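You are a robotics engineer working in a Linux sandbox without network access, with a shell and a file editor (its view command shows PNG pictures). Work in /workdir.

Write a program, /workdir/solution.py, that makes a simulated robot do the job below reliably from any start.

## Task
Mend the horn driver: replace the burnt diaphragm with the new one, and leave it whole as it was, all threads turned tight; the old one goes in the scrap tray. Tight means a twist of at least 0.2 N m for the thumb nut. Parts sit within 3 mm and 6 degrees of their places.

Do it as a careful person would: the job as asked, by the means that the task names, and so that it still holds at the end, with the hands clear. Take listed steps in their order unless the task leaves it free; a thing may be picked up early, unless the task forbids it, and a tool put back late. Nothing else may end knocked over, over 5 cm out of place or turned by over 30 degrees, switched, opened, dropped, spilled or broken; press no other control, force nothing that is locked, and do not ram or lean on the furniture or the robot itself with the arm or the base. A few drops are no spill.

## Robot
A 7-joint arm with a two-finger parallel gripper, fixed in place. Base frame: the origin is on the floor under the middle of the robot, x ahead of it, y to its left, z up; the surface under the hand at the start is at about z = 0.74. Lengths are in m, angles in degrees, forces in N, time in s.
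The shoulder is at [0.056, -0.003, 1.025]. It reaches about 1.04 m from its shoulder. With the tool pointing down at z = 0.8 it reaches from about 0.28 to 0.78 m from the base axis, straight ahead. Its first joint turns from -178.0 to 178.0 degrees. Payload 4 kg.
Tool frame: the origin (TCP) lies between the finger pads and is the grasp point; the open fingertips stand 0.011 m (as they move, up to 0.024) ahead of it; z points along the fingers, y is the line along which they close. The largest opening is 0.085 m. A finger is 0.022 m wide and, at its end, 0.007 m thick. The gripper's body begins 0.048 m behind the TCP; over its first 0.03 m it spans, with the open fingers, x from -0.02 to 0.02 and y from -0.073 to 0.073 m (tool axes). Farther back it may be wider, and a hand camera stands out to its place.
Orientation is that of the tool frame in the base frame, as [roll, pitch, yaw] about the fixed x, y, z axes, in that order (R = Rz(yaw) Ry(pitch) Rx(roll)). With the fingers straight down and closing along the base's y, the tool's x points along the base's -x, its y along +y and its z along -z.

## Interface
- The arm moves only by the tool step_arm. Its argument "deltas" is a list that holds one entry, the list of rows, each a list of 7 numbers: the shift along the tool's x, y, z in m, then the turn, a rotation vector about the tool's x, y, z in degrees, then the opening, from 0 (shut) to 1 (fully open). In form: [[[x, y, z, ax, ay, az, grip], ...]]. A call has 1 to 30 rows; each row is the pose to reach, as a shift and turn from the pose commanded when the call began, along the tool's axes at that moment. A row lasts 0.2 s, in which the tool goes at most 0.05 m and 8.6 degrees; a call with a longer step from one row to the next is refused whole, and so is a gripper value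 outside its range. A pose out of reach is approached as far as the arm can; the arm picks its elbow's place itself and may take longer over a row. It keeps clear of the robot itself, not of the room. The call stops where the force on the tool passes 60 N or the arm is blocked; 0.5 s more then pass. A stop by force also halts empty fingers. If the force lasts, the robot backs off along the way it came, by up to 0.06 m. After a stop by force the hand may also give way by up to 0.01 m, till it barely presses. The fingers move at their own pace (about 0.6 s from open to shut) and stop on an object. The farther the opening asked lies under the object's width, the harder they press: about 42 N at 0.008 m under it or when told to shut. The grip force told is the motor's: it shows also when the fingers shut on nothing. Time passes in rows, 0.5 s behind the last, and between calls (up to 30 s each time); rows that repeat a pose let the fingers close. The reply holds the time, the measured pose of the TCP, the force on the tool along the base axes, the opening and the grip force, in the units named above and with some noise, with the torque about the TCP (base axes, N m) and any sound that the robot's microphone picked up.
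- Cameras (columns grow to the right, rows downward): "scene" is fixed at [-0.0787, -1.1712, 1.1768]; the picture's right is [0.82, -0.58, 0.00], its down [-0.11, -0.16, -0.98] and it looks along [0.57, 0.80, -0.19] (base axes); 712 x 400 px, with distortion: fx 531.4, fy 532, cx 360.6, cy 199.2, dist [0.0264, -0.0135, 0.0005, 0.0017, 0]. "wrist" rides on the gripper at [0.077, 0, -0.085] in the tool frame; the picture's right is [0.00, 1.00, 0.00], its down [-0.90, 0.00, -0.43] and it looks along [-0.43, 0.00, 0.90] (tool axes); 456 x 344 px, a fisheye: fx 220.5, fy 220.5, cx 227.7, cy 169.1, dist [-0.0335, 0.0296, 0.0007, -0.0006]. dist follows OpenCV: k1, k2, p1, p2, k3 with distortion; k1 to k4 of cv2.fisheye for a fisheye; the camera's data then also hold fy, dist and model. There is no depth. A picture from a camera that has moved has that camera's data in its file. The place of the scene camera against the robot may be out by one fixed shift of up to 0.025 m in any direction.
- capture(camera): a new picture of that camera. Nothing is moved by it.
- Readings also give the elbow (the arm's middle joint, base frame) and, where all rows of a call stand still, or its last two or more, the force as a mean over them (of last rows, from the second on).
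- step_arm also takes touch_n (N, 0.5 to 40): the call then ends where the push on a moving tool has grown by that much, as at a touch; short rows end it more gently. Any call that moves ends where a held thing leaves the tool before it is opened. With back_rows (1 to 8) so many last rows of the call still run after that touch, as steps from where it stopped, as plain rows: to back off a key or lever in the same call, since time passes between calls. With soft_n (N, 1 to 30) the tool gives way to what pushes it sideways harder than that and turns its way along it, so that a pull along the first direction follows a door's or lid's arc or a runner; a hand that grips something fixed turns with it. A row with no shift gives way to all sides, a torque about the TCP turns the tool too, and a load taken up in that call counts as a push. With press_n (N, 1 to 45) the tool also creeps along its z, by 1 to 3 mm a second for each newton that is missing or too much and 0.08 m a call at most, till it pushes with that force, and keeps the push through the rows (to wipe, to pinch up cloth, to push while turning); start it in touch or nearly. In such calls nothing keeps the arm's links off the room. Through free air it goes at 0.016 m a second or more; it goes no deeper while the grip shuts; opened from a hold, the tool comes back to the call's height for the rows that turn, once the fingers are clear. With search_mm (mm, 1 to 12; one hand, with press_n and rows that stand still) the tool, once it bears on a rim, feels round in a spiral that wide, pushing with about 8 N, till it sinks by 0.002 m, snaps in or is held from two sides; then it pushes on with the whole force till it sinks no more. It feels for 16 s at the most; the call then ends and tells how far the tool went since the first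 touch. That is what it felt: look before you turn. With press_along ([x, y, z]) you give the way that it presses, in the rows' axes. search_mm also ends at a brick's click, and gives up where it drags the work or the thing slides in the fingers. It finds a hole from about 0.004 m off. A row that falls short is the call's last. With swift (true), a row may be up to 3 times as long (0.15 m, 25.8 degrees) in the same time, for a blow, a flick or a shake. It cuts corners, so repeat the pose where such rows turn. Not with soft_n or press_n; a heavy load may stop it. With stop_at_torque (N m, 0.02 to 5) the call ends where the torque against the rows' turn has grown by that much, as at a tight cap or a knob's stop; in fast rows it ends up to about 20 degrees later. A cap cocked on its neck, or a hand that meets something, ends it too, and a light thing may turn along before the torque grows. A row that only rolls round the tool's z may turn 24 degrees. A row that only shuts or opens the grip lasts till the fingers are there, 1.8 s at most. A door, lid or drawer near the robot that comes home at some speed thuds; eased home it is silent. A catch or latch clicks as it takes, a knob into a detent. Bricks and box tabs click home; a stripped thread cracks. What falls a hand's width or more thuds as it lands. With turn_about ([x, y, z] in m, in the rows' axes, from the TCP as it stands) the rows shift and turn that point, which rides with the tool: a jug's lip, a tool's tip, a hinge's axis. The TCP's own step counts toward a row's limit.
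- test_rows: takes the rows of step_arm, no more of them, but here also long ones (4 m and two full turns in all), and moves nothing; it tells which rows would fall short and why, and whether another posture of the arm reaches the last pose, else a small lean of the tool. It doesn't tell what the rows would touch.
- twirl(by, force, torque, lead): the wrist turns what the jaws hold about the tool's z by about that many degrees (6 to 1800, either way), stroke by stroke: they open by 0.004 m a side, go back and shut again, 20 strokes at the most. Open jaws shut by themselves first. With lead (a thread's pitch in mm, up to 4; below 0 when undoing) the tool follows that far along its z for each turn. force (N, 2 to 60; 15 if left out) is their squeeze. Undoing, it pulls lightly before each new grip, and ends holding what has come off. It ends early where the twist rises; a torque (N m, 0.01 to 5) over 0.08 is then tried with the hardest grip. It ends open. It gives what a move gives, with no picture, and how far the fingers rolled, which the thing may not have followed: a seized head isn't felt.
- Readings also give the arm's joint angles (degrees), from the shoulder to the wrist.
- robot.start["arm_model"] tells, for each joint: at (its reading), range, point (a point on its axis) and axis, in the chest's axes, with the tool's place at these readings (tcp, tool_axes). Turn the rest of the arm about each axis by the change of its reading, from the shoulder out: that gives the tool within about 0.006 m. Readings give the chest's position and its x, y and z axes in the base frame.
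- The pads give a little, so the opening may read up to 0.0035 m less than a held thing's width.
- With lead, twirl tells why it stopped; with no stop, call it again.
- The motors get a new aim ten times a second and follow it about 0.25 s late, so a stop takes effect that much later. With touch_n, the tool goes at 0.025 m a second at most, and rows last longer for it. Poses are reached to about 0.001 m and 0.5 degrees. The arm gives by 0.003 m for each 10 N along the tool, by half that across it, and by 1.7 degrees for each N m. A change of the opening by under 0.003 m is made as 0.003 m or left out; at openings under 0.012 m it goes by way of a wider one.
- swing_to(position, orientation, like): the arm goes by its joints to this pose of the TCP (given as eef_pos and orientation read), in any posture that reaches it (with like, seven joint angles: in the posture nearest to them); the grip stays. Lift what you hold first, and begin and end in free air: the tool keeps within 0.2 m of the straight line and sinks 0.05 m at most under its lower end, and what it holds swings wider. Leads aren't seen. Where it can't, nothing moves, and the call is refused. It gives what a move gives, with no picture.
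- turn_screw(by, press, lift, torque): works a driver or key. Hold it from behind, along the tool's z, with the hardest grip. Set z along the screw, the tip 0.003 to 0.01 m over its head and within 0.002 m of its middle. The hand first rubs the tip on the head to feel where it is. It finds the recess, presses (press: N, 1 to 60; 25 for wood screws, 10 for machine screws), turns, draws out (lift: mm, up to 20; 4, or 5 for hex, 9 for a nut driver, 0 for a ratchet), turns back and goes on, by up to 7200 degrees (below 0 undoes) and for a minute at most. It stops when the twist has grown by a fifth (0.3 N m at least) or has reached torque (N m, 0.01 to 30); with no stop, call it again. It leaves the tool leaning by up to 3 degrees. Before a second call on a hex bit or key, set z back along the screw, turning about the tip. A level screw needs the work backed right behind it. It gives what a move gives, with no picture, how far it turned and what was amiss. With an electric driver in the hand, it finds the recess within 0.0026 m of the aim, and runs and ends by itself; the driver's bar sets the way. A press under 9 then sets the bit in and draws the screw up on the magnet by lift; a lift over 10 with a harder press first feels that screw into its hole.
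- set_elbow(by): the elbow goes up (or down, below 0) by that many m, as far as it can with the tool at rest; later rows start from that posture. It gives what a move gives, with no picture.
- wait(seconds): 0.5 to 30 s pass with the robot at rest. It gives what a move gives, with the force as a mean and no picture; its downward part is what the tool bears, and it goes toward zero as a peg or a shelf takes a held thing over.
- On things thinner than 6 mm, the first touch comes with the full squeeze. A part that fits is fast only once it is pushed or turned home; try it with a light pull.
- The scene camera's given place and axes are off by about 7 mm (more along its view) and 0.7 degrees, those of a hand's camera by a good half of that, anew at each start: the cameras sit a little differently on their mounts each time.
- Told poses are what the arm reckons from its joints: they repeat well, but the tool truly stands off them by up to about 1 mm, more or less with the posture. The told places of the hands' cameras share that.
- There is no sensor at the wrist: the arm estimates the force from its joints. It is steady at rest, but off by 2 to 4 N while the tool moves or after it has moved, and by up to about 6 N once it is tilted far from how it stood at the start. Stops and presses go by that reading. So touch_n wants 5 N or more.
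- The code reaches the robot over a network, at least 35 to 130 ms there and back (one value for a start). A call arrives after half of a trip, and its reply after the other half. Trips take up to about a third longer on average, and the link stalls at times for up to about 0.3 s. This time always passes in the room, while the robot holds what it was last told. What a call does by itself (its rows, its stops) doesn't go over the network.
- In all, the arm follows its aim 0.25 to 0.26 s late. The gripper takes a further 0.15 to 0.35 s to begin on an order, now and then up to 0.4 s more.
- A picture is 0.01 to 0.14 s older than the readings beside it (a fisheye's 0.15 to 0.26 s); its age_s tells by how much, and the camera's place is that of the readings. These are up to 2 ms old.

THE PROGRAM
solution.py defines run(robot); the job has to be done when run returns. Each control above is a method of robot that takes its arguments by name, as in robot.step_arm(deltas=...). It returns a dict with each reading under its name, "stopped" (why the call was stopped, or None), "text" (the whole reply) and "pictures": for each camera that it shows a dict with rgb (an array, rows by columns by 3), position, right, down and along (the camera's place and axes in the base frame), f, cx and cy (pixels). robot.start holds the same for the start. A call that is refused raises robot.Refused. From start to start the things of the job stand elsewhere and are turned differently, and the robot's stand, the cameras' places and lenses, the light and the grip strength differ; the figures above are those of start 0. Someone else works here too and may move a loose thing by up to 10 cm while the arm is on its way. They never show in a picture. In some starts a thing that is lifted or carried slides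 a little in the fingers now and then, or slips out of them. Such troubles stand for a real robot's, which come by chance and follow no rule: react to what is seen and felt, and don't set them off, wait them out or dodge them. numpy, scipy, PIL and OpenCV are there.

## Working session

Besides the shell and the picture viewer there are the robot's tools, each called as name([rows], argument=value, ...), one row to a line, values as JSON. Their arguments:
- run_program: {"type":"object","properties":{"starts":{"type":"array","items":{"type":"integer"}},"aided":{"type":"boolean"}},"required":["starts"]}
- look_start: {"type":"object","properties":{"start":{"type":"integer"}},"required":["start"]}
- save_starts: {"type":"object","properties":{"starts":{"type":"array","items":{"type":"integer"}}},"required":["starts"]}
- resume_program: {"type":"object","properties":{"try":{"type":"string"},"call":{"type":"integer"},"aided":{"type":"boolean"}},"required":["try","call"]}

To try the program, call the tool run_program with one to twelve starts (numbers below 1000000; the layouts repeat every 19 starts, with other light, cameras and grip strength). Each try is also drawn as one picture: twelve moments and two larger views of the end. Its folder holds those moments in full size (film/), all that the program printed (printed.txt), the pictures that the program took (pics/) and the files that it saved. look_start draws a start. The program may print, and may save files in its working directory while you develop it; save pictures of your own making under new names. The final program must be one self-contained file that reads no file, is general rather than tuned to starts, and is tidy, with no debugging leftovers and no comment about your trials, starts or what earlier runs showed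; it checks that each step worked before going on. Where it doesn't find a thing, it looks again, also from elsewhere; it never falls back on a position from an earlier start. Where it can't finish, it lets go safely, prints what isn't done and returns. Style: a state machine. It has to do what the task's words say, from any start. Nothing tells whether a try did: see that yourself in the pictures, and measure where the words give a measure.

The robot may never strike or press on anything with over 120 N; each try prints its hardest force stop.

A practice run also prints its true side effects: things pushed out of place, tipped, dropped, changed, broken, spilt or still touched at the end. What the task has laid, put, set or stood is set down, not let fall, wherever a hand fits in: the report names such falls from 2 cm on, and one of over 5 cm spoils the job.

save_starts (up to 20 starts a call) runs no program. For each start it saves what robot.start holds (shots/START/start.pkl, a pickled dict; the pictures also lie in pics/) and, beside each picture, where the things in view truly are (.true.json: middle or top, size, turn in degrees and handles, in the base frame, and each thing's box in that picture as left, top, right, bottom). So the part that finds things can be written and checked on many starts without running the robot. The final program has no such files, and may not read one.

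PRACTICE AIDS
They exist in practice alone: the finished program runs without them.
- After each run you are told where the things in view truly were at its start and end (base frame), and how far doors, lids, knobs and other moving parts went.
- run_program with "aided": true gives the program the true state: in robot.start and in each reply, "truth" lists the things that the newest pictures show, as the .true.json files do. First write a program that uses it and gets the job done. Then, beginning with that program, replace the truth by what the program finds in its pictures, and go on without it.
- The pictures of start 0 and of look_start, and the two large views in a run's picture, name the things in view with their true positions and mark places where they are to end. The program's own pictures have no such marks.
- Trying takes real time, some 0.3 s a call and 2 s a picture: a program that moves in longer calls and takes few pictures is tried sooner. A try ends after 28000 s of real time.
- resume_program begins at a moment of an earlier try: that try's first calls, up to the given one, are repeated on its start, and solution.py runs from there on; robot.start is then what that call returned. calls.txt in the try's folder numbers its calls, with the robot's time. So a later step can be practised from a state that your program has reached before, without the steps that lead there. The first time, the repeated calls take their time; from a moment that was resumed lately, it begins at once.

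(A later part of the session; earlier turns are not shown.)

```bash
cd /workdir; cat src/e_*.py src/f_*.py | head -c 29000
```

```text
# ---------------------------------------------------------------- the arm

FULL_OPENING = 85 * MM
YAW_RANGE = 160
FLIP = pose(turn=(180, 0, 0))


class Setback(Exception):
    """A step did not go as planned."""


def tool_pose(place, yaw, lean=(0, 0)):
    """The tool pointing down, its camera toward the yaw, and then leant about the base's x and y."""
    return pose(place, (*lean, 0)) @ pose(turn=UP * yaw) @ FLIP


def backed(tool, distance):
    return tool @ pose(-UP * distance)


class Arm:
    def __init__(self, robot):
        self.robot = robot
        model = robot.start['arm_model']
        base, shoulder, _, elbow, _, wrist, _ = np.array(model['point'])
        self.shoulder = np.array(robot.start['chest position']) + (*base[:2], shoulder[2])
        self.hand_length = np.linalg.norm(wrist - model['tcp'])
        self.span = np.linalg.norm(elbow - shoulder) + np.linalg.norm(wrist - elbow) - 4 * MM
        self.grip = FULL_OPENING
        self.read(robot.start)
        self.mount = inverse(self.tool) @ camera_pose(robot.start['pictures']['wrist'])
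        self.correction = np.eye(4)
        self.shunned = []

    def read(self, reply, aim=None, trust=0.5):
        """Takes in a reply, and draws the commanded pose toward the measured one by the trust."""
        self.tool = pose(reply['eef_pos'], Rotation.from_euler('xyz', reply['orientation'], degrees=True)
                         .as_rotvec(degrees=True))
        self.opening, self.gripping = reply['opening'], reply['gripper_force'] > 1
        self.stopped = reply['stopped'] or ''
        miss = np.eye(4) if aim is None else inverse(aim) @ self.tool
        if aim is None or self.stopped or (trust and np.linalg.norm(miss[:3, 3]) > 2.5 * MM):
            self.aim = self.tool
        else:
            self.aim = aim @ pose(trust * miss[:3, 3], trust * turn_of(miss))

    def azimuth(self, place):
        return bearing(place - self.shoulder)

    def values(self, tool):
        """A tool pose as place, yaw and lean, with the yaw as the wrist has to turn to it."""
        lean = turn_between(UP, -tool[:3, 2])
        azimuth = self.azimuth(tool[:3, 3])
        yaw = bearing(pose(turn=-lean)[:3, :3] @ tool[:3, 0])
        return np.array([*tool[:3, 3], azimuth + wrap(yaw - azimuth), *lean[:2]])

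    def twist(self, tool):
        """How far the wrist is turned from its middle in this pose."""
        return self.values(tool)[3] - self.azimuth(tool[:3, 3])

    def upright(self, place, twist=0):
        """The tool pointing down at a place, or leant as far as reach needs it."""
        return self.within_reach(tool_pose(place, self.azimuth(place) + twist))

    def stretch(self, tool):
        return np.linalg.norm(tool[:3, 3] - self.hand_length * tool[:3, 2] - self.shoulder)

    def reaches(self, tool):
        return 0.34 < self.stretch(tool) < self.span and abs(self.twist(tool)) <= YAW_RANGE

    def within_reach(self, tool):
        """The pose leant outward by as little as it takes to reach it."""
        axis = heading(self.azimuth(tool[:3, 3]) - 90)
        for angle in np.arange(0, 45, 0.5):
            leant = nudged(tool, turn=axis * angle)
            if self.stretch(leant) < self.span:
                break
        return leant

    def is_at(self, tool):
        miss = inverse(tool) @ self.tool
        return np.linalg.norm(miss[:3, 3]) < 3 * MM and np.linalg.norm(turn_of(miss)) < 2.5

    def send(self, rows, trust=0.5, **options):
        rows = [[*map(float, row), float(self.grip / FULL_OPENING)] for row in rows]
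        aim = self.aim @ pose(rows[-1][:3], rows[-1][3:6])
        self.read(self.robot.step_arm(deltas=[rows], **options), aim, trust)

    def between(self, start, end, step):
        """The poses after the start and up to the end, in rows of at most this step."""
        first, last = self.values(start), self.values(end)
        turn = abs(last[3] - first[3]) + 1.5 * np.linalg.norm(last[4:] - first[4:])
        count = int(np.ceil(max(np.linalg.norm(last[:3] - first[:3]) / step, turn / 8.2, 1)))
        return [tool_pose(way[:3], way[3], way[4:]) for way in np.linspace(first, last, count + 1)[1:]]

    def move(self, *ways, step=0.03, **options):
        """Moves through the poses, till the last or till something stops it."""
        poses = [row for pair in zip((self.aim, *ways), ways) for row in self.between(*pair, step)]
        for first in range(0, len(poses), 20):
            steps = [inverse(self.aim) @ row for row in poses[first:first + 20]]
            self.send([[*row[:3, 3], *turn_of(row)] for row in steps], **options)
            if self.stopped:
                break

    def feel(self, goal, step=1.5 * MM, force=5):
        """Moves gently toward the goal, and tells whether it met something."""
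        self.move(goal, step=step, touch_n=force, trust=0)
        return 'force' in self.stopped

        self.grip = min(opening, FULL_OPENING)
        self.send([[0] * 6], trust=0)

    def stroke(self, opening, twist, pitch=0.0):
        """Sets the grip, then rolls to this twist of the wrist, following a thread of this pitch."""
        self.grip = opening
        angle = self.twist(self.aim) - twist
        self.send([[0, 0, pitch * turned / 360, 0, 0, turned]
                   for turned in np.linspace(0, angle, int(np.ceil(abs(angle) / 23)) + 1)], trust=0)

    def feel_for_hole(self):
        self.send([[0] * 6] * 3, press_n=8, search_mm=3)
        self.aim = self.tool

    def twirl_tight(self, torque):
        """Turns the nut between the fingers on, and tells whether the twist has reached the torque."""
        self.read(self.robot.twirl(by=720, force=20, torque=torque, lead=PITCH / MM))
        self.grip = self.opening
        return 'torque asked' in self.stopped

    def swing(self, tool):
        self.read(self.robot.swing_to(
            position=tool[:3, 3].tolist(), like=[0, 0, 0, 95, 0, 60, 0],
            orientation=Rotation.from_matrix(tool[:3, :3]).as_euler('xyz', degrees=True).tolist()))

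    def look(self):
        return View(self.robot.capture(camera='wrist')['pictures']['wrist'], self.mount, self.correction, self.opening)


# ---------------------------------------------------------------- what stands where

class Place(Enum):
    SEAT = 'in its seat'
    LOOSE = 'loose on its stud'
    BENCH = 'on the bench'
    TRAY = 'in the scrap tray'
    HAND = 'in the hand'
    ASTRAY = 'lying astray'
    LOST = 'not to be found'


@dataclass(eq=False)
class Part:
    kind: Kind
    seat: np.ndarray
    place: Place
    pose: np.ndarray

    @property
    def middle(self):
        return placed(self.pose, self.kind.middle)


class Bench:
    """All that is known of the bench and the things on it. The room is a chart of how far each
    cell is from anything that is not bare table or mat."""

    def __init__(self, driver, mat, tray, room, grey):
        self.driver, self.mat, self.tray, self.room, self.grey = driver, mat, tray, room, grey
        self.nuts = [Part(NUT, seat_of(NUT, stud), Place.SEAT, driver @ seat_of(NUT, stud)) for stud in STUDS]
        self.stack = {kind: Part(kind, seat_of(kind), Place.SEAT, driver @ seat_of(kind))
                      for kind in (COVER, FELT, RING, GASKET, BURNT, NEW)}
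        self.stack[NEW].place = Place.LOST
        self.layers = [self.stack[kind] for kind in (NEW, GASKET, RING, FELT, COVER)]
        self.parts = [*self.nuts, *self.stack.values()]

    @property
    def level(self):
        """The height of the mat's top."""
        return self.driver[2, 3] - MAGNET_HEIGHT

    def beneath(self, part):
        """The part that this one rests on in the mended driver."""
        return self.stack[COVER] if part.kind is NUT else self.layers[self.layers.index(part) - 1]

    def steps(self):
        """What is left to do, in order: pairs of a part and the place that it has to get to."""
        burnt = self.stack[BURNT]
        if burnt.place is Place.TRAY:
            missing = list(itertools.dropwhile(lambda part: part.place is Place.SEAT, self.layers))
            off = [part for part in (*self.nuts, *missing[:0:-1]) if missing and part.place in (Place.SEAT, Place.LOOSE)]
        else:
            missing = self.layers
            off = [part for part in (*self.nuts, *missing[:0:-1]) if part.place is not Place.BENCH]
        nuts = [nut for nut in self.nuts if missing or nut.place is not Place.SEAT]
        return ([(part, Place.BENCH) for part in off] + [(burnt, Place.TRAY)] * (burnt.place is not Place.TRAY)
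                + [(part, Place.SEAT) for part in (*missing, *nuts)])

    def move_driver(self, driver):
        for part in self.parts:
            if part.place in (Place.SEAT, Place.LOOSE):
                part.pose = driver @ inverse(self.driver) @ part.pose
        self.driver = driver
        self.mat[2, 3] = self.tray[2, 3] = self.level

    def members(self, without=None):
        """The magnet and the parts that are in their seats."""
        return [(MAGNET, np.eye(4))] + [(part.kind.shape, part.seat) for part in self.lying(without)
                                        if part.place is Place.SEAT]

    def lying(self, without=None):
        return [part for part in self.parts if part is not without and part.place not in (Place.HAND, Place.LOST)]

    def bodies(self, without=None):
        return [(MAGNET, self.driver), (TRAY, self.tray)] + [(part.kind.shape, part.pose) for part in self.lying(without)]

    def neighbours(self, part):
        """The bodies that may hide some of a part."""
        return [(shape, frame) for shape, frame in self.bodies(part) if apart(frame[:3, 3], part.middle) < 0.18]

    def lookalikes(self, part):
        return [(other.kind.shape, other.pose) for other in self.lying(part)
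                if not other.kind.shade and abs(other.kind.colour[0] - part.kind.colour[0]) < 30]

    def columns(self, without=None):
        """Upright cylinders (middle, radius, top) that enclose everything."""
        columns = [(self.driver[:3, 3], 0.076, self.driver[2, 3] + 0.055), (self.tray[:3, 3], 0.088, self.level + 0.025)]
        for part in self.lying(without):
            skin = placed(part.pose, part.kind.skin)
            columns.append((part.middle, np.hypot(*(skin - part.middle)[:, :2].T).max(), skin[:, 2].max()))
        return columns

    def beyond_mat(self, places):
        """How far each place lies outside the mat (below 0: on it)."""
        return (np.abs(placed(inverse(self.mat), places)[..., :2]) - MAT_HALF).max(-1)

    def in_tray(self, places):
        return (np.abs(placed(inverse(self.tray), places)[..., :2]) < (0.058, 0.053)).all(-1)

    def lies_in_tray(self, part):
        return self.in_tray(part.middle) and part.middle[2] < self.level + 0.03

    def floor(self, places):
        return self.level + np.where(self.in_tray(places), TRAY_FLOOR, -MAT_HEIGHT * (self.beyond_mat(places) > 0))

    def clearance(self, points, margins=0.0, without=None):
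        """The least room that the points have beyond their margins."""
        low = points[:, 2] < self.level + 0.16
        points, margins = points[low], np.broadcast_to(margins, low.shape)[low]
        gaps = points[:, 2] - self.level + MAT_HEIGHT
        for shape, frame in [(MAT, self.mat), *self.bodies(without)]:
            near = (np.hypot(*(points - frame[:3, 3])[:, :2].T) < 0.11) | (shape is MAT)
            if near.any():
                gaps[near] = np.minimum(gaps[near], shape.distance(placed(inverse(frame), points[near])))
        return (gaps - margins).min(initial=0.1)

    def hand_clearance(self, tool, openings, without=None):
        points, margins = hand_skin(*openings)
        return self.clearance(placed(tool, points), margins, without)

    def overhang(self, tool):
        """How far the hand sticks out behind or beside the mat, where other things stand."""
        points = placed(tool, hand_skin(FULL_OPENING)[0][::5])
        along, back = placed(inverse(self.mat), points)[:, :2].T
        back = back * np.sign(self.mat[0, 1]) - 0.5 * (points[:, 2] - self.level)
        return max((back - MAT_HALF[1]).max(), (np.abs(along) - MAT_HALF[0] - 0.08).max(), 0)

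    def off_seat(self, part):
        """A part's pose as seen from its seat."""
        return inverse(self.driver @ part.seat) @ part.pose

    def place_of(self, part):
        """What a part's pose makes of it."""
        miss = self.off_seat(part)
        if np.hypot(*miss[:2, 3]) < 2.6 * MM and tilt_of(miss) < 5:
            if part.kind is NUT and miss[2, 3] < THREAD_LENGTH + 3.5 * MM:
                return Place.LOOSE
            if abs(miss[2, 3]) < 2.6 * MM and (part.kind is not COVER or abs(wrap(bearing(miss[:, 0]), 120)) < 4):
                return Place.SEAT
        if tilt_of(part.pose) < 4 and abs(part.pose[2, 3] - self.floor(part.middle)) < 3 * MM:
            skin = placed(part.pose, part.kind.skin)
            if min(shape.distance(placed(inverse(frame), skin)).min() for shape, frame in self.bodies(part)) > 5 * MM:
                return Place.BENCH
        return Place.ASTRAY

    def spots(self, part, start):
        """Free, flat places for a part, each with a cost, those nearest to the start first."""
        radius = part.kind.radius * MM
        places = CHART[::6, ::6].reshape(-1, 3)
        beyond = self.beyond_mat(places)
        free = (self.room[::6, ::6].ravel() > radius + 0.015) & (np.abs(beyond) > radius + 0.018)
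        free &= (beyond < 0) | ((places[:, 0] < self.mat[0, 3]) & (beyond < 0.11))
        way = (places - start)[:, :2]
        costs = np.linalg.norm(way, axis=1) + 0.04 * (beyond > 0) + np.maximum(places[:, 0] - self.mat[0, 3], 0)
        for middle, size, top in self.columns(part):
            tall = top > self.level + 0.05
            free &= np.hypot(*(places - middle)[:, :2].T) > size + radius + (0.045 if tall else 0.03)
            if apart(middle, start) > size + 0.03:
                along = np.clip(way @ (middle - start)[:2] / ((way ** 2).sum(1) + 1e-9), 0, 1)
                costs += 0.08 * (np.linalg.norm(along[:, None] * way - (middle - start)[:2], axis=1) < size + radius)
        return [(costs[index], places[index] + UP * self.floor(places[index]))
                for index in np.argsort(costs) if free[index]]


# ---------------------------------------------------------------- choosing holds

SQUEEZE, SPARE = 9 * MM, 14 * MM
MOST_LEAN = 62


@dataclass(eq=False)
class Grasp:
    """A way to hold a part: its pose in the tool frame, its width there, the opening from which
    the fingers shut, the tilt at which it can be set down (0 is upright), and how awkward it is."""
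    hold: np.ndarray
    width: float
    opening: float
    rest: float
    cost: float
    sure: bool = True

    @property
    def openings(self):
        return self.opening, self.width

    @property
    def straight(self):
        return tilt_of(self.hold) > 172 and self.hold[2, 3] > fingertip(self.width)


def pitch_of(hold):
    """The angle about the fingers' closing line from the tool's back to the part's axis."""
    return np.degrees(np.arctan2(hold[0, 2], -hold[2, 2]))


def resting(kind, hold, rest):
    """The tool's pose when the held part rests at this tilt on a floor, over the origin."""
    tool = FLIP @ pose(turn=(0, pitch_of(hold) - rest, 0))
    if rest == 0:
        tool = pose(turn=turn_between((tool @ hold)[:3, 2], UP)) @ tool
    middle = placed(tool @ hold, kind.middle)
    return nudged(tool, (-middle[0], -middle[1], -placed(tool @ hold, kind.skin)[:, 2].min()))


def can_rest(kind, hold, rest, openings):
    tool = resting(kind, hold, rest)
    points, margins = hand_skin(*openings)
    return 180 - tilt_of(tool) <= MOST_LEAN and (placed(tool, points)[:, 2] > margins).all()


def usual_grasp(kind):
    width = kind.bands[0][0] * MM
    return Grasp(inverse(pose(UP * (kind.tips * MM + fingertip(width))) @ FLIP), width, width + SPARE, 0, 0)


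@lru_cache(None)
def other_grasps(kind):
    """Holds from all round the closing line, for a part that lies on its side, head or askew."""
    grasps = []
    halfway = 85 if kind is NUT else 58
    for (size, bottom, top), pitch, depth, offset, spare in itertools.product(
            kind.bands, range(-180, 180, 6), (12, 7, 4, 1, -2), (0, -5, 5), (SPARE, SPARE / 2)):
        width = size * MM
        hold = inverse(pose(UP * (bottom + top) / 2 * MM, (0, pitch, 0)) @ FLIP
                       @ pose((offset * MM, 0, depth * MM - fingertip(width))))
        line = placed(hold, np.outer(np.arange(bottom + 0.25, top, 0.5) * MM, UP))
        touch = 0.5 * ((np.abs(line[:, 0]) < 10 * MM) & (line[:, 2] < fingertip(width) - MM)).sum()
        fingers = hand_skin(width + 4 * MM)[0]
        if touch < 4 or kind.shape.distance(placed(inverse(hold), fingers[fingers[:, 2] > -0.05])).min() < MM:
            continue
        rest = next((rest for rest in (0, halfway, -halfway) if can_rest(kind, hold, rest, (width + spare, width))), None)
        cost = 40 + 3 * (10 - min(touch, 10)) + 25 * (spare < SPARE) + abs(offset) + max(4 - depth, 0)
        if rest is not None:
            cost += (180 - tilt_of(resting(kind, hold, rest))) ** 2 / 80
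        grasps.append(Grasp(hold, width, width + spare, rest, cost))
    return grasps


def pose_cost(arm, bench, tool):
    """How awkward a pose is to get to, about in degrees of turning."""
    stretch = arm.stretch(tool)
    failures = sum(apart(failed[:3, 3], tool[:3, 3]) < 0.04 and np.linalg.norm(turn_of(inverse(failed) @ tool)) < 25
                   for failed in arm.shunned)
    return (0.1 * abs(arm.values(tool)[3] - arm.values(arm.aim)[3]) + 1500 * bench.overhang(tool) + 150 * failures
            + 1000 * max(stretch - arm.span + 0.012, 0) + 400 * max(0.46 - stretch, 0))


def plan_grasp(arm, bench, part, grasps, suits):
    """The best of these grasps that is clear all the way, and the tool's pose for it, or None."""
    tilt = tilt_of(part.pose)
    if 5 < tilt < 175:
        first = bearing(part.pose[2, :2])
    else:
        first = 0 if part.kind is COVER else bearing(bench.driver[:3, 0] @ part.pose[:3, :3])
    options = []
    for spin in first + np.arange(0, 360, 15):
        frame = part.pose @ pose(turn=UP * spin)
        slope = np.degrees(np.arcsin(min(abs(frame[2, 1]), 1)))
        for grasp in grasps:
            lean = np.degrees(np.arccos(np.clip(-frame[2, :3] @ grasp.hold[2, :3], -1, 1)))
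            if lean <= MOST_LEAN and slope < 45:
                detour = 0 if grasp.rest == 0 else 200 if grasp.rest is not None and tilt > 120 else 400
                options.append((grasp.cost + detour + lean ** 2 / 80 + slope, frame, grasp))
    best = np.inf, None
    for cost, frame, grasp in sorted(options, key=lambda option: option[0]):
        if cost >= best[0]:
            break
        tool = frame @ inverse(grasp.hold)
        if not (arm.reaches(tool) and arm.reaches(backed(tool, 0.02))):
            continue
        if any(bench.hand_clearance(backed(tool, back), grasp.openings[:1 if back else 2], part) < 0
               for back in (0, 0.015, 0.035)):
            continue
        as_it_lies = wrap(pitch_of(grasp.hold) - pitch_of(inverse(tool)))
        found = Grasp(inverse(tool) @ part.pose, grasp.width, grasp.opening,
                      as_it_lies if grasp.rest is None else grasp.rest, cost)
        room = bench.hand_clearance(nudged(tool, UP * 0.008), grasp.openings[:1], part)
        cost += pose_cost(arm, bench, tool) + 3000 * max(0.007 - room, 0)
        if cost < best[0]:
            best = min(best, (cost + 100 * (not suits(found)), (found, tool)), key=lambda option: option[0])
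    return best[1]


def plan_fit(arm, bench, part, grasp):
    """The turn of the held part about its axis at which the hand has room at its seat, or None."""
    spins = [0] if part.kind is COVER else np.arange(0, 360, 60) - bearing(grasp.hold[0, :2])
    options = []
    for spin in spins if grasp.straight else []:
        tool = bench.driver @ part.seat @ pose(turn=UP * spin) @ inverse(grasp.hold)
        if arm.reaches(tool) and bench.hand_clearance(tool, grasp.openings, part) > -MM:
            options.append((pose_cost(arm, bench, tool), spin))
    return min(options)[1] if options else None


def plan_set_down(arm, bench, part, grasp):
    """Where on the bench, and at what yaw, to set the held part down: a frame for resting()."""
    rest = resting(part.kind, grasp.hold, grasp.rest)
    best = np.inf, None
    for cost, spot in bench.spots(part, arm.aim[:3, 3]):
        if 1000 * cost >= best[0]:
            break
        for yaw in arm.values(arm.aim)[3] + np.arange(0, 360, 20):
            frame = pose(spot, UP * yaw)
            tool = frame @ rest
            if arm.stretch(nudged(tool, UP * 0.07)) < arm.span and arm.reaches(tool):
                radial = abs(heading(yaw) @ heading(arm.azimuth(spot))) * (not grasp.straight)
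                total = 1000 * cost + 3 * pose_cost(arm, bench, tool) + 150 * radial
                if total < best[0] and bench.hand_clearance(nudged(tool, UP * 0.012), grasp.openings[:1], part) > 0.008:
                    best = total, frame
    if best[1] is None:
        raise Setback(f'there is no free place for the {part.kind.name}')
    return best[1]


def plan_scrap(arm, bench, grasp):
    """Where in the tray to lay the held diaphragm: a frame for resting(), leant if reach needs it."""
    rest = resting(BURNT, grasp.hold, grasp.rest)
    points, margins = hand_skin(grasp.opening)
    best = np.inf, None
    for x, y, yaw in itertools.product(range(-24, 25, 6), range(-18, 19, 6), range(0, 360, 30)):
        frame = pose(placed(bench.tray, (x * MM, y * MM, TRAY_FLOOR)), UP * (bearing(bench.tray[:, 0]) + yaw))
        raised = nudged(frame @ rest, UP * 0.025)
        lean = turn_of(arm.within_reach(raised) @ inverse(raised))
        frame = nudged(frame, UP * BURNT.radius * MM * np.sin(np.radians(np.linalg.norm(lean))), lean)
        tool = frame @ rest
        cost = np.hypot(x, y) + 4 * np.linalg.norm(lean)
        if cost < best[0] and arm.reaches(tool):
            room = (TRAY.distance(placed(inverse(bench.tray) @ nudged(tool, UP * 0.008), points)) - margins).min()
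            cost += pose_cost(arm, bench, tool) + 4000 * max(0.008 - room, 0)
            if cost < best[0] and room > 2 * MM:
                best = cost, frame
    return best[1]


def route(arm, bench, goal, load):
    """Poses that take the hand and its load (points in the tool frame) over all that is in the way."""
    points = np.vstack([hand_skin(round(arm.grip, 3))[0][::2], load])
    ways = [arm.aim, *arm.between(arm.aim, goal, 0.025)]
    columns = bench.columns() + [(bench.driver[:3, 3], np.inf, bench.level + 0.008)]
    heights = []
    for way in ways:
        world = placed(way, points)
        heights.append(way[2, 3] + max(0, *((top + 0.011 - world[np.hypot(*(world - middle)[:, :2].T) < size + 0.012, 2])
                                            .max(initial=0) for middle, size, top in columns)))
    heights = np.minimum(np.maximum.accumulate(heights), np.maximum.accumulate(heights[::-1])[::-1])
    heights = np.max([heights, [*heights[1:], 0], [0, *heights[:-1]]], 0)
    return [arm.within_reach(nudged(way, UP * (height - way[2, 3]))) for way, height in zip(ways, heights)] + [goal]
```

```bash
cd /workdir; cat src/e_*.py src/f_*.py | tail -c +29001; cat src/g_*.py
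```

```text
# ---------------------------------------------------------------- finding things

CONFIRMED, SURE = 0.38, 0.5
FIXED = 0.01


def chart_bench(views):
    """The bench as the views show it, or None if the driver or the tray is not in them."""
    level = TABLE_HEIGHT + MAT_HEIGHT
    grey = bench_grey(views[-1], level)
    score, driver = best_of(spot_driver(view, level + MAGNET_HEIGHT, grey) for view in views)
    trays = [spot_tray(view, level, grey) for view in views]
    trays = [tray for tray in trays if tray is not None]
    if score < 0.45 or not trays:
        return None
    colours, seen = merged_chart(views, level, [(Shape([(0, 0, 0, 82, -56, 72)], edged=False), driver)])
    _, saturation, value = np.moveaxis(hsv_of(blur(colours, 0.8), grey), -1, 0)
    plain = seen & (saturation < 0.14) & (value > 0.5) & (value < 1.4)
    room = CELL * cv2.distanceTransform(cv2.medianBlur(plain.astype(np.uint8), 3), cv2.DIST_L2, 3)
    return Bench(driver, spot_mat(colours, plain, driver[:3, 3] - UP * MAGNET_HEIGHT), trays[0], room, grey)


def calibrate_camera(views, members, driver):
    """The driver's fit, and the correction to the camera's told pose, from views at several yaws."""
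    def scene(values):
        frame = nudged(driver, (*values[:2] * MM, 0), UP * values[2])
        return bodies_of(members, frame), pose(values[3:6] * MM, values[6:])

    shifts = [best_shift([view], bodies_of(members, driver), 12 * MM)[0][:2] / MM for view in views]
    slopes = np.vstack([np.c_[np.eye(2), -view.told[:2, :2]] for view in views])
    x, y, right, down = np.linalg.lstsq(slopes, np.concatenate(shifts), rcond=None)[0]
    bodies, correction = scene(adjust(views, scene, (9, 9, 3, 4, 4, 4, 0.6, 0.6, 0.6), (), (8, 6, 5, 4, 3, 2, 1.5, 1.5),
                                      (x, y, 0, right, down, 0, 0, 0, 0)))
    return Fit(support(views, bodies), bodies[0][1]), correction


def fit_driver(view, bench, without=None, others=()):
    """The driver's fit near its last pose or, failing that, wherever the view shows its round plate."""
    members, spreads = bench.members(without), (2, 2, FIXED, FIXED, FIXED, 1)
    fit = refine([view], members, bench.driver, spreads, others)
    if fit.support < CONFIRMED:
        top = bench.driver[2, 3]
        starts = [pose(middle + UP * top, UP * (bearing(bench.driver[:, 0]) + turn))
                  for middle in peaks(circle_chart(view, 72 * MM, top), 0.15, 0.02)[:2] for turn in range(-56, 60, 8)]
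        fit = best_of([fit, match([view], members, starts, 6 * MM, spreads, others)])
    return fit


def own_turn(kind):
    """The spread of a part's turn about its axis, which shows only on the cover."""
    return 3 if kind is COVER else FIXED


def likelier(expected, other, margin=0.1):
    """The expected fit, unless the other is clearly better."""
    return other if other.support > expected.support + margin else expected


def fit_lying(view, bench, part):
    """The fit of a part that is thought to lie where it was."""
    members, others = part.kind.members, bench.neighbours(part)
    spreads = (3, 3, FIXED, FIXED, FIXED, own_turn(part.kind))
    return likelier(refine([view], members, part.pose, spreads, others),
                    match([view], members, [part.pose], 4 * MM, spreads, others))


def fit_on_stud(view, bench, nut):
    starts = [bench.driver @ nut.seat @ pose(UP * rise * MM) for rise in (0, 3, 6, 10)]
    return best_of(refine([view], NUT.members, start, (0.05, 0.05, 3, FIXED, FIXED, FIXED), bench.neighbours(nut))
                   for start in starts)


def fit_held(view, bench, part, grasp, opening):
    """The fit of the held part, which may have slid or turned between the pads."""
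    squash = np.eye(4)
    if part.kind.soft:
        squash[:3, :3] -= (1 - opening / grasp.width) * np.outer(grasp.hold[1, :3], grasp.hold[1, :3])

    def fit_from(slide, play):
        return refine([view], [(part.kind.shape, squash)], view.tool @ nudged(grasp.hold, slide),
                      (1.5, 0.3, play, FIXED, play, own_turn(part.kind)), bench.neighbours(part), view.tool)

    steady = fit_from((0, 0, 0), FIXED)
    slid = best_of(fit_from((x * MM, 0, z * MM), 1.5) for x, z in itertools.product((-6, -2, 2, 6), repeat=2))
    return likelier(steady, slid) if np.linalg.norm((slid.pose - steady.pose)[:3, 3]) > 3 * MM else steady


def hints(view, bench, part):
    """The places at which the view may show a lost part, the likeliest first."""
    kind, known = part.kind, bench.lookalikes(part)
    on_bench, on_driver = (part_chart(view, kind, floor, bench.grey, known) for floor in (bench.level, bench.driver[2, 3]))
    over_driver = np.hypot(*(CHART - bench.driver[:3, 3])[..., :2].T).T < 0.075
    nearness = 0.5 + 0.5 * np.exp(-np.hypot(*(CHART - part.middle)[..., :2].T).T / 0.2)
    chart = np.where(over_driver, on_driver, on_bench) * nearness * (bench.beyond_mat(CHART) < 0.2)
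    return peaks(chart.astype(np.float32), 0.07, 0.03)


def coloured_middle(views, bench, part, hint):
    """The place near the hint at which the views agree best on the part's colour."""
    grid = hint + UP * (bench.level - MAT_HEIGHT) + np.mgrid[-45:46:3, -45:46:3, 4:140:4].reshape(3, -1).T * MM
    votes = -np.linalg.norm(grid - grid[0] * UP - hint, axis=1)
    for view in views:
        size = 0.8 * part.kind.rim[0] * MM * view.focal[0] / np.linalg.norm(view.eye - grid.mean(0))
        votes += np.sqrt(sample(blur(likeness(view, part.kind, bench.grey, bench.lookalikes(part)), size), view.pixels(grid)))
    return grid[votes.argmax()]


def attitudes(kind, tilts):
    """The part about its middle, at these tilts in all directions."""
    return [pose(turn=tilt * heading(direction)) @ pose(turn=UP * spin) @ pose(-kind.middle)
            for tilt in tilts if tilt <= 90 or not kind.reversible
            for direction in (range(0, 360, 60 if kind is COVER else 30) if tilt % 180 else [0])
            for spin in (range(0, 120, 15) if kind is COVER else [0])]


def polish(views, members, fit, spreads, others):
    """Fits again from all round a fit, whose edges may lie on the wrong ones of several rims."""
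    turns = [np.zeros(3), *(10 * heading(direction) for direction in range(0, 360, 60))]
    for _ in range(3):
        former, fit = fit, best_of([fit] + [refine(views, members, nudged(fit.pose, UP * rise * MM, turn), spreads, others)
                                            for rise, turn in itertools.product((-2, 3), turns)])
        if fit.support < former.support + 0.01:
            break
    return fit


def study(views, bench, part, hint):
    """The fit of a lost part near a hint: lying level if it can be, else in any attitude."""
    kind, middle = part.kind, coloured_middle(views, bench, part, hint)
    others = [(shape, frame) for shape, frame in bench.bodies(part) if apart(frame[:3, 3], hint) < 0.2]

    def laid(attitude, place):
        """The part over a place, resting on each of the floors that it may have there."""
        frame = nudged(attitude, place * (1, 1, 0))
        skin = placed(frame, kind.skin)
        floors = [bench.floor(skin)]
        if apart(place, bench.driver[:3, 3]) < 0.075:
            floors = [bench.driver[2, 3], (bench.driver @ part.seat)[2, 3] + THREAD_LENGTH * (kind is NUT)]
        return [nudged(frame, UP * (floor - skin[:, 2]).max()) for floor in floors]

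    def touching(fit):
        gap = abs(bench.clearance(placed(fit.pose, kind.skin), without=part))
        return Fit(fit.support - 0.04 * max(gap / MM - 3, 0), fit.pose)

    starts = [start for attitude, place in itertools.product(attitudes(kind, (0, 180)), (middle, hint))
              for start in laid(attitude, place)]
    level = touching(match(views, kind.members, starts, 8 * MM, (3, 3, FIXED, FIXED, FIXED, own_turn(kind)), others, 5))
    tilted = attitudes(kind, (0, 15, 35, 160, 180) if kind is COVER else (0, 15, 35, 55, 72, 90, 115, 140, 162, 180))
    starts = [start for attitude in tilted for start in (*laid(attitude, middle), nudged(attitude, middle))]
    spreads = (3, 3, 3, 8, 8, 8)
    free = touching(polish(views, kind.members, match(views, kind.members, starts, 7 * MM, spreads, others, 12),
                           spreads, others))
    return likelier(level, free, 0.04)
```

```bash
cd /workdir; cat src/h_*.py
```

```text
# ---------------------------------------------------------------- the job

LOOKOUTS = [tool_pose((0.50, 0.03, 1.12), 0, (0, -30)), tool_pose((0.40, 0.03, 1.10), 0, (0, -10)),
            tool_pose((0.47, -0.27, 1.06), -20, (0, -20)), tool_pose((0.47, 0.30, 1.06), 20, (0, -20))]
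HOVER = 0.06
NUT_SHUT, NUT_OPEN = 16 * MM, 34 * MM
STROKES = int(np.ceil(360 * THREAD_LENGTH / PITCH / (2 * YAW_RANGE)))
TIGHT = 0.3
PATIENCE = 24


class State(Enum):
    SURVEY = auto()
    CALIBRATE = auto()
    CHOOSE = auto()
    SEARCH = auto()
    UNSCREW = auto()
    LOCATE = auto()
    TAKE = auto()
    SET_DOWN = auto()
    SCRAP = auto()
    FIT = auto()
    SCREW = auto()
    INSPECT = auto()
    GIVE_UP = auto()
    WITHDRAW = auto()
    DONE = auto()


class Job:
    """The state machine. Each state is the method of its name, and returns the next state. It
    gives up when its patience, which each step forward renews, has run out."""

    def __init__(self, robot):
        self.robot, self.arm = robot, Arm(robot)
        self.bench = self.part = self.goal = self.grasp = self.target = None
        self.surveys = []
        self.fewest_steps, self.patience, self.trouble = np.inf, PATIENCE, ''

    def run(self):
        state = State.SURVEY
        while state is not State.DONE:
            try:
                state = getattr(self, state.name.lower())()
            except (Setback, self.robot.Refused) as setback:
                state = self.recover(state, setback)

    def recover(self, state, setback):
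        self.trouble = str(setback)
        if state in (State.GIVE_UP, State.WITHDRAW):
            return State.DONE
        if state in (State.SURVEY, State.CALIBRATE):
            self.patience -= PATIENCE // 6
            return State.SURVEY if self.patience > 0 else State.GIVE_UP
        return State.CHOOSE

    # ---- states

    def survey(self):
        """Finds the driver, the tray and the free room, from two lookouts and from one more each time."""
        self.rise()
        for _ in range(1 if self.surveys else 2):
            self.arm.swing(LOOKOUTS[len(self.surveys) % len(LOOKOUTS)])
            self.surveys.append(self.arm.look())
        self.bench = chart_bench(self.surveys[-len(LOOKOUTS):])
        if self.bench is None:
            raise Setback('the driver or the scrap tray is not to be found')
        return State.CALIBRATE

    def calibrate(self):
        """Learns how the camera sits from views all round the driver, and its height from a touch."""
        arm, bench = self.arm, self.bench
        views = []
        for height, twist in ((0.16, 0), (0.125, 120), (0.125, 40), (0.125, -40), (0.125, -120)):
            self.travel(arm.upright(bench.driver[:3, 3] + UP * height, twist))
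            views.append(arm.look())
        self.learn_camera(views)
        arm.set_grip(0)
        touch = arm.upright(bench.driver[:3, 3] + UP * (CAP_HEIGHT + fingertip(0)), -120)
        self.travel(nudged(touch, UP * 0.02))
        high = self.touch_down(touch, 0.015)
        arm.move(nudged(arm.aim, UP * 0.02))
        bench.move_driver(nudged(bench.driver, UP * high))
        self.learn_camera(views)
        return State.CHOOSE

    def choose(self):
        """Picks what the next step needs. A lost part is found first, with an empty hand."""
        steps = self.bench.steps()
        if len(steps) < self.fewest_steps:
            self.fewest_steps, self.patience, self.trouble, self.arm.shunned = len(steps), PATIENCE, '', []
        self.patience -= 1
        if self.patience < 0:
            return State.GIVE_UP
        if not steps:
            return State.INSPECT
        part, self.goal = steps[0]
        lost = [other for other in self.bench.parts if other.place is Place.LOST]
        if self.holding:
            if lost or part is not self.part or self.goal is Place.BENCH or self.grasp.rest != 0:
                return State.SET_DOWN
            return State.FIT if self.goal is Place.SEAT else State.SCRAP
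        self.part = lost[0] if lost else part
        if lost:
            return State.SEARCH
        if part.kind is NUT and part.place in (Place.SEAT, Place.LOOSE):
            return State.SCREW if self.goal is Place.SEAT else State.UNSCREW
        return State.LOCATE

    def search(self):
        """Looks for a part till it is sure of it, or has looked everywhere."""
        part = self.part
        self.rise()
        self.arm.set_grip(FULL_OPENING)
        best = Fit(0, part.pose)
        for fit in self.sightings():
            best = best_of([best, fit])
            if best.support > SURE:
                break
        if best.support < CONFIRMED:
            self.patience -= PATIENCE // 2
            raise Setback(f'the {part.kind.name} is not to be found')
        part.pose = best.pose
        part.place = self.bench.place_of(part)
        return State.CHOOSE

    def unscrew(self):
        """Turns a nut off its stud, and tries with a light pull whether it is free."""
        arm, nut = self.arm, self.part
        rise = self.reach_nut(-YAW_RANGE)
        strokes = STROKES if rise < THREAD_LENGTH / 2 else 2
        nut.place = Place.LOOSE
        for stroke in range(strokes):
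            if stroke:
                arm.stroke(NUT_OPEN, -YAW_RANGE)
            arm.stroke(NUT_SHUT, YAW_RANGE, PITCH)
        self.grasp.hold = inverse(arm.tool) @ self.bench.driver @ nut.seat @ pose(UP * THREAD_LENGTH)
        if arm.feel(nudged(arm.aim, UP * 6 * MM), force=6) or not arm.gripping:
            arm.set_grip(self.grasp.opening)
            raise Setback('a thumb nut does not come off')
        self.lift()
        return State.CHOOSE

    def locate(self):
        """Chooses a grasp, and looks from just over it till the part is seen where it was thought to be."""
        arm, bench, part = self.arm, self.bench, self.part
        before = part.middle
        self.grasp, self.target = self.choose_grasp()
        self.travel(arm.within_reach(backed(self.target, HOVER)), self.grasp.opening)
        self.confirm(arm.look())
        if np.linalg.norm(part.middle - before) > 3 * MM:
            return State.CHOOSE
        self.target = part.pose @ inverse(self.grasp.hold)
        return State.TAKE

    def take(self):
        """Lowers the open fingers round the part, shuts them if it is still there, and lifts it."""
        arm, part, grasp = self.arm, self.part, self.grasp
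        arm.move(arm.within_reach(backed(self.target, 0.035)))
        if arm.feel(self.target, 3 * MM, 7) or not arm.is_at(self.target):
            self.back_off(f'the fingers do not get round the {part.kind.name}')
        view = arm.look()
        fit = fit_lying(view, self.bench, part)
        if fit.support < CONFIRMED - 0.1 or apart(fit.pose[:3, 3], part.pose[:3, 3]) > 2.5 * MM:
            self.back_off(f'the {part.kind.name} has moved')
        arm.set_grip(grasp.width - SQUEEZE)
        if not arm.gripping or not (part.kind.soft or abs(arm.opening - grasp.width) < 4 * MM):
            arm.set_grip(grasp.opening)
            self.back_off(f'the fingers do not hold the {part.kind.name}')
        grasp.hold = inverse(arm.tool) @ fit.pose
        grasp.hold[1, 3] -= placed(grasp.hold, part.kind.middle)[1]
        self.lift()
        return State.CHOOSE

    def set_down(self):
        """Sets the held part down on a free place, upright or at least nearer to that."""
        self.lay(plan_set_down(self.arm, self.bench, self.part, self.grasp))
        return State.CHOOSE

    def scrap(self):
        """Looks where the tray stands now, and lays the burnt diaphragm in it."""
        arm, bench, part = self.arm, self.bench, self.part
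        before = bench.tray
        for lookout in (arm.upright(before[:3, 3] + UP * 0.125), *LOOKOUTS):
            self.travel(lookout)
            tray = spot_tray(arm.look(), bench.level, bench.grey)
            if tray is not None:
                bench.tray = tray
                break
        else:
            self.patience -= PATIENCE // 2
            raise Setback('the scrap tray is not to be found')
        if apart(before[:3, 3], tray[:3, 3]) > 0.02:
            return State.CHOOSE
        frame = plan_scrap(arm, bench, self.grasp)
        if frame is None:
            return State.SET_DOWN
        self.lay(frame)
        if bench.lies_in_tray(part):
            part.place = Place.TRAY
        return State.CHOOSE

    def fit(self):
        """Lines the held part up over its seat by sight, and lowers it in by touch."""
        arm, bench, part, grasp = self.arm, self.bench, self.part, self.grasp
        spin = plan_fit(arm, bench, part, grasp)
        if spin is None or not grasp.sure:
            return State.SET_DOWN
        rest = THREAD_LENGTH if part.kind is NUT else 0
        over = part.kind.lead_in * MM + 5 * MM

        def seated(rise):
            return arm.within_reach(bench.driver @ part.seat @ pose(UP * (rest + rise), UP * spin) @ inverse(grasp.hold))

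        self.travel(seated(over))
        for _ in range(3):
            view = arm.look()
            self.track_held(view)
            if not grasp.sure:
                return State.SET_DOWN
            self.track_driver(view)
            error = apart(seated(over)[:3, 3], arm.tool[:3, 3])
            arm.move(seated(over))
            if error < 1.5 * MM:
                break
        self.target = seated(0)
        high = self.touch_down(self.target)
        if high > 2.5 * MM:
            arm.feel_for_hole()
            high = arm.tool[2, 3] - self.target[2, 3]
        if abs(high) > 2.5 * MM:
            arm.move(seated(over), step=0.005)
            arm.shunned.append(self.target)
            grasp.sure = False
            if part.kind is not NEW and self.patience < PATIENCE // 2:
                bench.beneath(part).place = Place.LOST
            raise Setback(f'the {part.kind.name} does not go into its seat')
        self.release(bench.driver @ part.seat @ pose(UP * rest, UP * spin))
        return State.CHOOSE

    def screw(self):
        """Turns a nut down its stud till the twist is there, and looks whether it is home."""
        arm, nut = self.arm, self.part
        if self.reach_nut(YAW_RANGE) > THREAD_LENGTH / 2:
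            arm.set_grip(NUT_SHUT)
            arm.send([[0, 0, MM, 0, 0, 0]], trust=0)
            for stroke in range(1, STROKES + 1):
                arm.stroke(NUT_SHUT, -YAW_RANGE, PITCH)
                arm.stroke(NUT_OPEN, YAW_RANGE if stroke < STROKES else 0)
        else:
            arm.stroke(NUT_OPEN, 0)
        tight = any(arm.twirl_tight(TIGHT) for _ in range(2))
        arm.set_grip(self.grasp.opening)
        arm.move(arm.within_reach(backed(arm.aim, 0.03)))
        self.confirm(arm.look())
        if not tight or nut.place is not Place.LOOSE:
            raise Setback('a thumb nut does not get tight')
        if self.bench.off_seat(nut)[2, 3] > 2.5 * MM:
            self.trouble = 'a thumb nut binds before it is home'
            return State.UNSCREW
        nut.place = Place.SEAT
        return State.CHOOSE

    def inspect(self):
        """Takes a last look at the whole driver."""
        twist = wrap(70 * len(self.arm.shunned), 300)
        self.travel(self.arm.upright(self.bench.driver[:3, 3] + UP * 0.14, twist), FULL_OPENING)
        self.track_driver(self.arm.look())
        print('The driver is mended.')
        return State.WITHDRAW

    def give_up(self):
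        """Sets down what the hand holds, and tells what is left to do."""
        if self.holding:
            try:
                self.set_down()
            except (Setback, self.robot.Refused):
                if self.holding:
                    self.arm.feel(nudged(self.arm.aim, -UP * 0.25), 3 * MM, 7)
                    self.arm.set_grip(self.grasp.opening)
        print(f'The driver is not mended: {self.trouble or "a step does not get done"}.')
        for part, goal in self.bench.steps() if self.bench else []:
            print(f'Not done: the {part.kind.name} {goal.value}.')
        return State.WITHDRAW

    def withdraw(self):
        self.rise()
        return State.DONE

    # ---- moves

    @property
    def holding(self):
        return self.part is not None and self.part.place is Place.HAND

    def rise(self):
        """Takes the hand straight up, clear of everything."""
        lack = TABLE_HEIGHT + 0.22 - self.arm.aim[2, 3]
        if lack > 0:
            self.arm.move(*(self.arm.within_reach(nudged(self.arm.aim, UP * lack * share)) for share in (0.3, 0.6, 1)))

    def travel(self, goal, opening=None):
        """Goes over everything to a pose, with what the hand holds or to this opening."""
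        arm = self.arm
        load = placed(self.grasp.hold, self.part.kind.skin) if self.holding else np.empty((0, 3))
        arm.grip = opening or arm.grip
        arm.move(*route(arm, self.bench, goal, load))
        self.check_hold()
        if not arm.is_at(goal):
            if 'left the tool' not in arm.stopped:
                arm.shunned.append(goal)
            raise Setback('the arm does not get to where it has to')

    def back_off(self, reason):
        self.arm.shunned.append(self.target)
        self.arm.move(self.arm.within_reach(backed(self.arm.aim, 0.04)))
        raise Setback(reason)

    def touch_down(self, target, beyond=5 * MM):
        """Lowers the tool till it meets something, and tells how far over the target that was."""
        for _ in range(2):
            self.arm.feel(nudged(target, -UP * beyond))
            self.check_hold()
            high = self.arm.tool[2, 3] - target[2, 3]
            if high < 2.5 * MM:
                break
        return high

    def lift(self):
        """Lifts the gripped part clear of what guides it, and looks how it sits in the fingers."""
        arm, part = self.arm, self.part
        part.place = Place.HAND
        if arm.feel(arm.within_reach(nudged(arm.aim, UP * part.kind.lead_in * MM)), 3 * MM, 12):
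            arm.feel(nudged(arm.aim, -UP * 0.02), force=12)
            self.let_go()
            raise Setback(f'the {part.kind.name} is caught')
        self.check_hold()
        self.track_held(arm.look())

    def lay(self, frame):
        """Lowers the held part on to the floor of this frame, and lets it go."""
        part, grasp = self.part, self.grasp
        self.target = frame @ resting(part.kind, grasp.hold, grasp.rest)
        self.travel(self.arm.within_reach(nudged(self.target, UP * 0.035)))
        self.track_held(self.arm.look())
        self.target = frame @ resting(part.kind, grasp.hold, grasp.rest)
        self.arm.move(nudged(self.target, UP * 0.022))
        if self.touch_down(self.target, 0.012) > 0.012:
            self.back_off(f'the {part.kind.name} meets something on its way down')
        middle = placed(self.arm.tool @ grasp.hold, part.kind.middle)
        if grasp.rest == 0:
            self.release(pose((*middle[:2], self.bench.floor(middle)), UP * bearing((self.arm.tool @ grasp.hold)[:, 0])))
        else:
            self.let_go()

    def let_go(self):
        """Opens the fingers and draws them back. Where the part comes to rest is not known yet."""
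        self.part.pose, self.part.place = self.arm.tool @ self.grasp.hold, Place.LOST
        self.arm.set_grip(self.grasp.opening)
        self.arm.move(*(self.arm.within_reach(backed(self.arm.aim, back)) for back in (0.02, HOVER)), step=0.02)

    def release(self, expected):
        self.let_go()
        self.part.pose = expected
        self.confirm(self.arm.look())

    def reach_nut(self, twist):
        """Sets the open fingers round a nut on its stud, and tells how far over its seat it is."""
        arm, bench, nut = self.arm, self.bench, self.part
        self.grasp = usual_grasp(NUT)

        def over(height):
            place = placed(bench.driver @ nut.seat, UP * (bench.off_seat(nut)[2, 3] + self.grasp.hold[2, 3] + height))
            return tool_pose(place, arm.azimuth(place) + twist)

        self.travel(arm.within_reach(over(0.025)), self.grasp.opening)
        self.confirm(arm.look())
        if nut.place not in (Place.SEAT, Place.LOOSE):
            raise Setback('a thumb nut is not on its stud')
        self.target = over(0)
        arm.move(arm.within_reach(over(0.02)))
        if arm.feel(self.target, 3 * MM, 7) or not arm.is_at(self.target):
            self.back_off('the fingers do not get round a thumb nut')
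        return bench.off_seat(nut)[2, 3]

    def choose_grasp(self):
        arm, bench, part = self.arm, self.bench, self.part

        def suits(grasp):
            return self.goal is not Place.SEAT or plan_fit(arm, bench, part, grasp) is not None

        plan = (plan_grasp(arm, bench, part, [usual_grasp(part.kind)], suits)
                or plan_grasp(arm, bench, part, other_grasps(part.kind), suits))
        if plan is None:
            part.place = Place.TRAY if part.kind is BURNT and bench.lies_in_tray(part) else Place.LOST
            self.patience -= PATIENCE // 4
            raise Setback(f'there is no room to take the {part.kind.name}')
        return plan

    # ---- looks

    def sightings(self):
        """Close studies of all that looks like the part, from over its last place and from the lookouts."""
        arm, bench, part = self.arm, self.bench, self.part
        last = part.middle * (1, 1, 0)
        studied = []
        for lookout in (*(arm.upright(last + UP * (bench.level + 0.22), twist) for twist in (0, 100)), *LOOKOUTS):
            self.travel(lookout)
            found = hints(arm.look(), bench, part)
            fresh = (hint for hint in (*found[:1], last, *found[1:]) if all(apart(hint, old) > 0.03 for old in studied))
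            for hint in itertools.islice(fresh, 2):
                studied.append(hint)
                yield study(self.look_round(hint), bench, part, hint)

    def look_round(self, hint):
        """Three close views of a place, other ones each time."""
        height = 0.17 if apart(hint, self.bench.driver[:3, 3]) < 0.14 else 0.11
        twists = np.array([-100, 0, 100]) * (1 if self.arm.twist(self.arm.aim) < 0 else -1) + wrap(37 * self.patience, 80)
        views = []
        for twist in twists:
            self.travel(self.arm.upright(hint + UP * (self.bench.level + height), twist))
            views.append(self.arm.look())
        return views

    def learn_camera(self, views):
        fit, correction = calibrate_camera(views, self.bench.members(), self.bench.driver)
        if fit.support < SURE:
            raise Setback('the driver does not look as expected')
        self.arm.correction = correction
        self.bench.move_driver(fit.pose)

    def track_driver(self, view):
        held = [(self.part.kind.shape, view.tool @ self.grasp.hold)] if self.holding else []
        loose = [(part.kind.shape, part.pose) for part in self.bench.parts
                 if part.place in (Place.LOOSE, Place.ASTRAY) or (part is self.part and part.place is Place.LOST)]
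        fit = fit_driver(view, self.bench, others=held + loose)
        if fit.support < CONFIRMED:
            self.arm.shunned.append(view.tool)
            raise Setback('the driver does not look as expected')
        self.bench.move_driver(fit.pose)

    def track_held(self, view):
        """Learns how the part sits in the fingers. If it has slid, the grasp is not sure any more."""
        part, grasp = self.part, self.grasp
        part.pose = view.tool @ grasp.hold
        fit = fit_held(view, self.bench, part, grasp, self.arm.opening)
        if fit.support > CONFIRMED - 0.05:
            grasp.hold = inverse(view.tool) @ fit.pose
        grasp.sure &= fit.support > CONFIRMED - 0.05 and np.linalg.norm((fit.pose - part.pose)[:3, 3]) < 3 * MM

    def check_hold(self):
        if self.holding and not self.arm.gripping:
            self.part.pose, self.part.place = self.arm.tool @ self.grasp.hold, Place.LOST
            raise Setback(f'the {self.part.kind.name} has slipped out')

    def confirm(self, view):
        """Fits the part near its last pose, and takes it as lost if it is not there."""
        bench, part = self.bench, self.part
        at_seat = np.hypot(*bench.off_seat(part)[:2, 3]) < 4 * MM
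        if at_seat:
            self.track_driver(view)
        fit = (fit_on_stud if at_seat and part.kind is NUT else fit_lying)(view, bench, part)
        if fit.support < CONFIRMED:
            part.place = Place.LOST
            raise Setback(f'the {part.kind.name} is not where it was')
        part.pose = fit.pose
        part.place = bench.place_of(part)


def run(robot):
    Job(robot).run()
```

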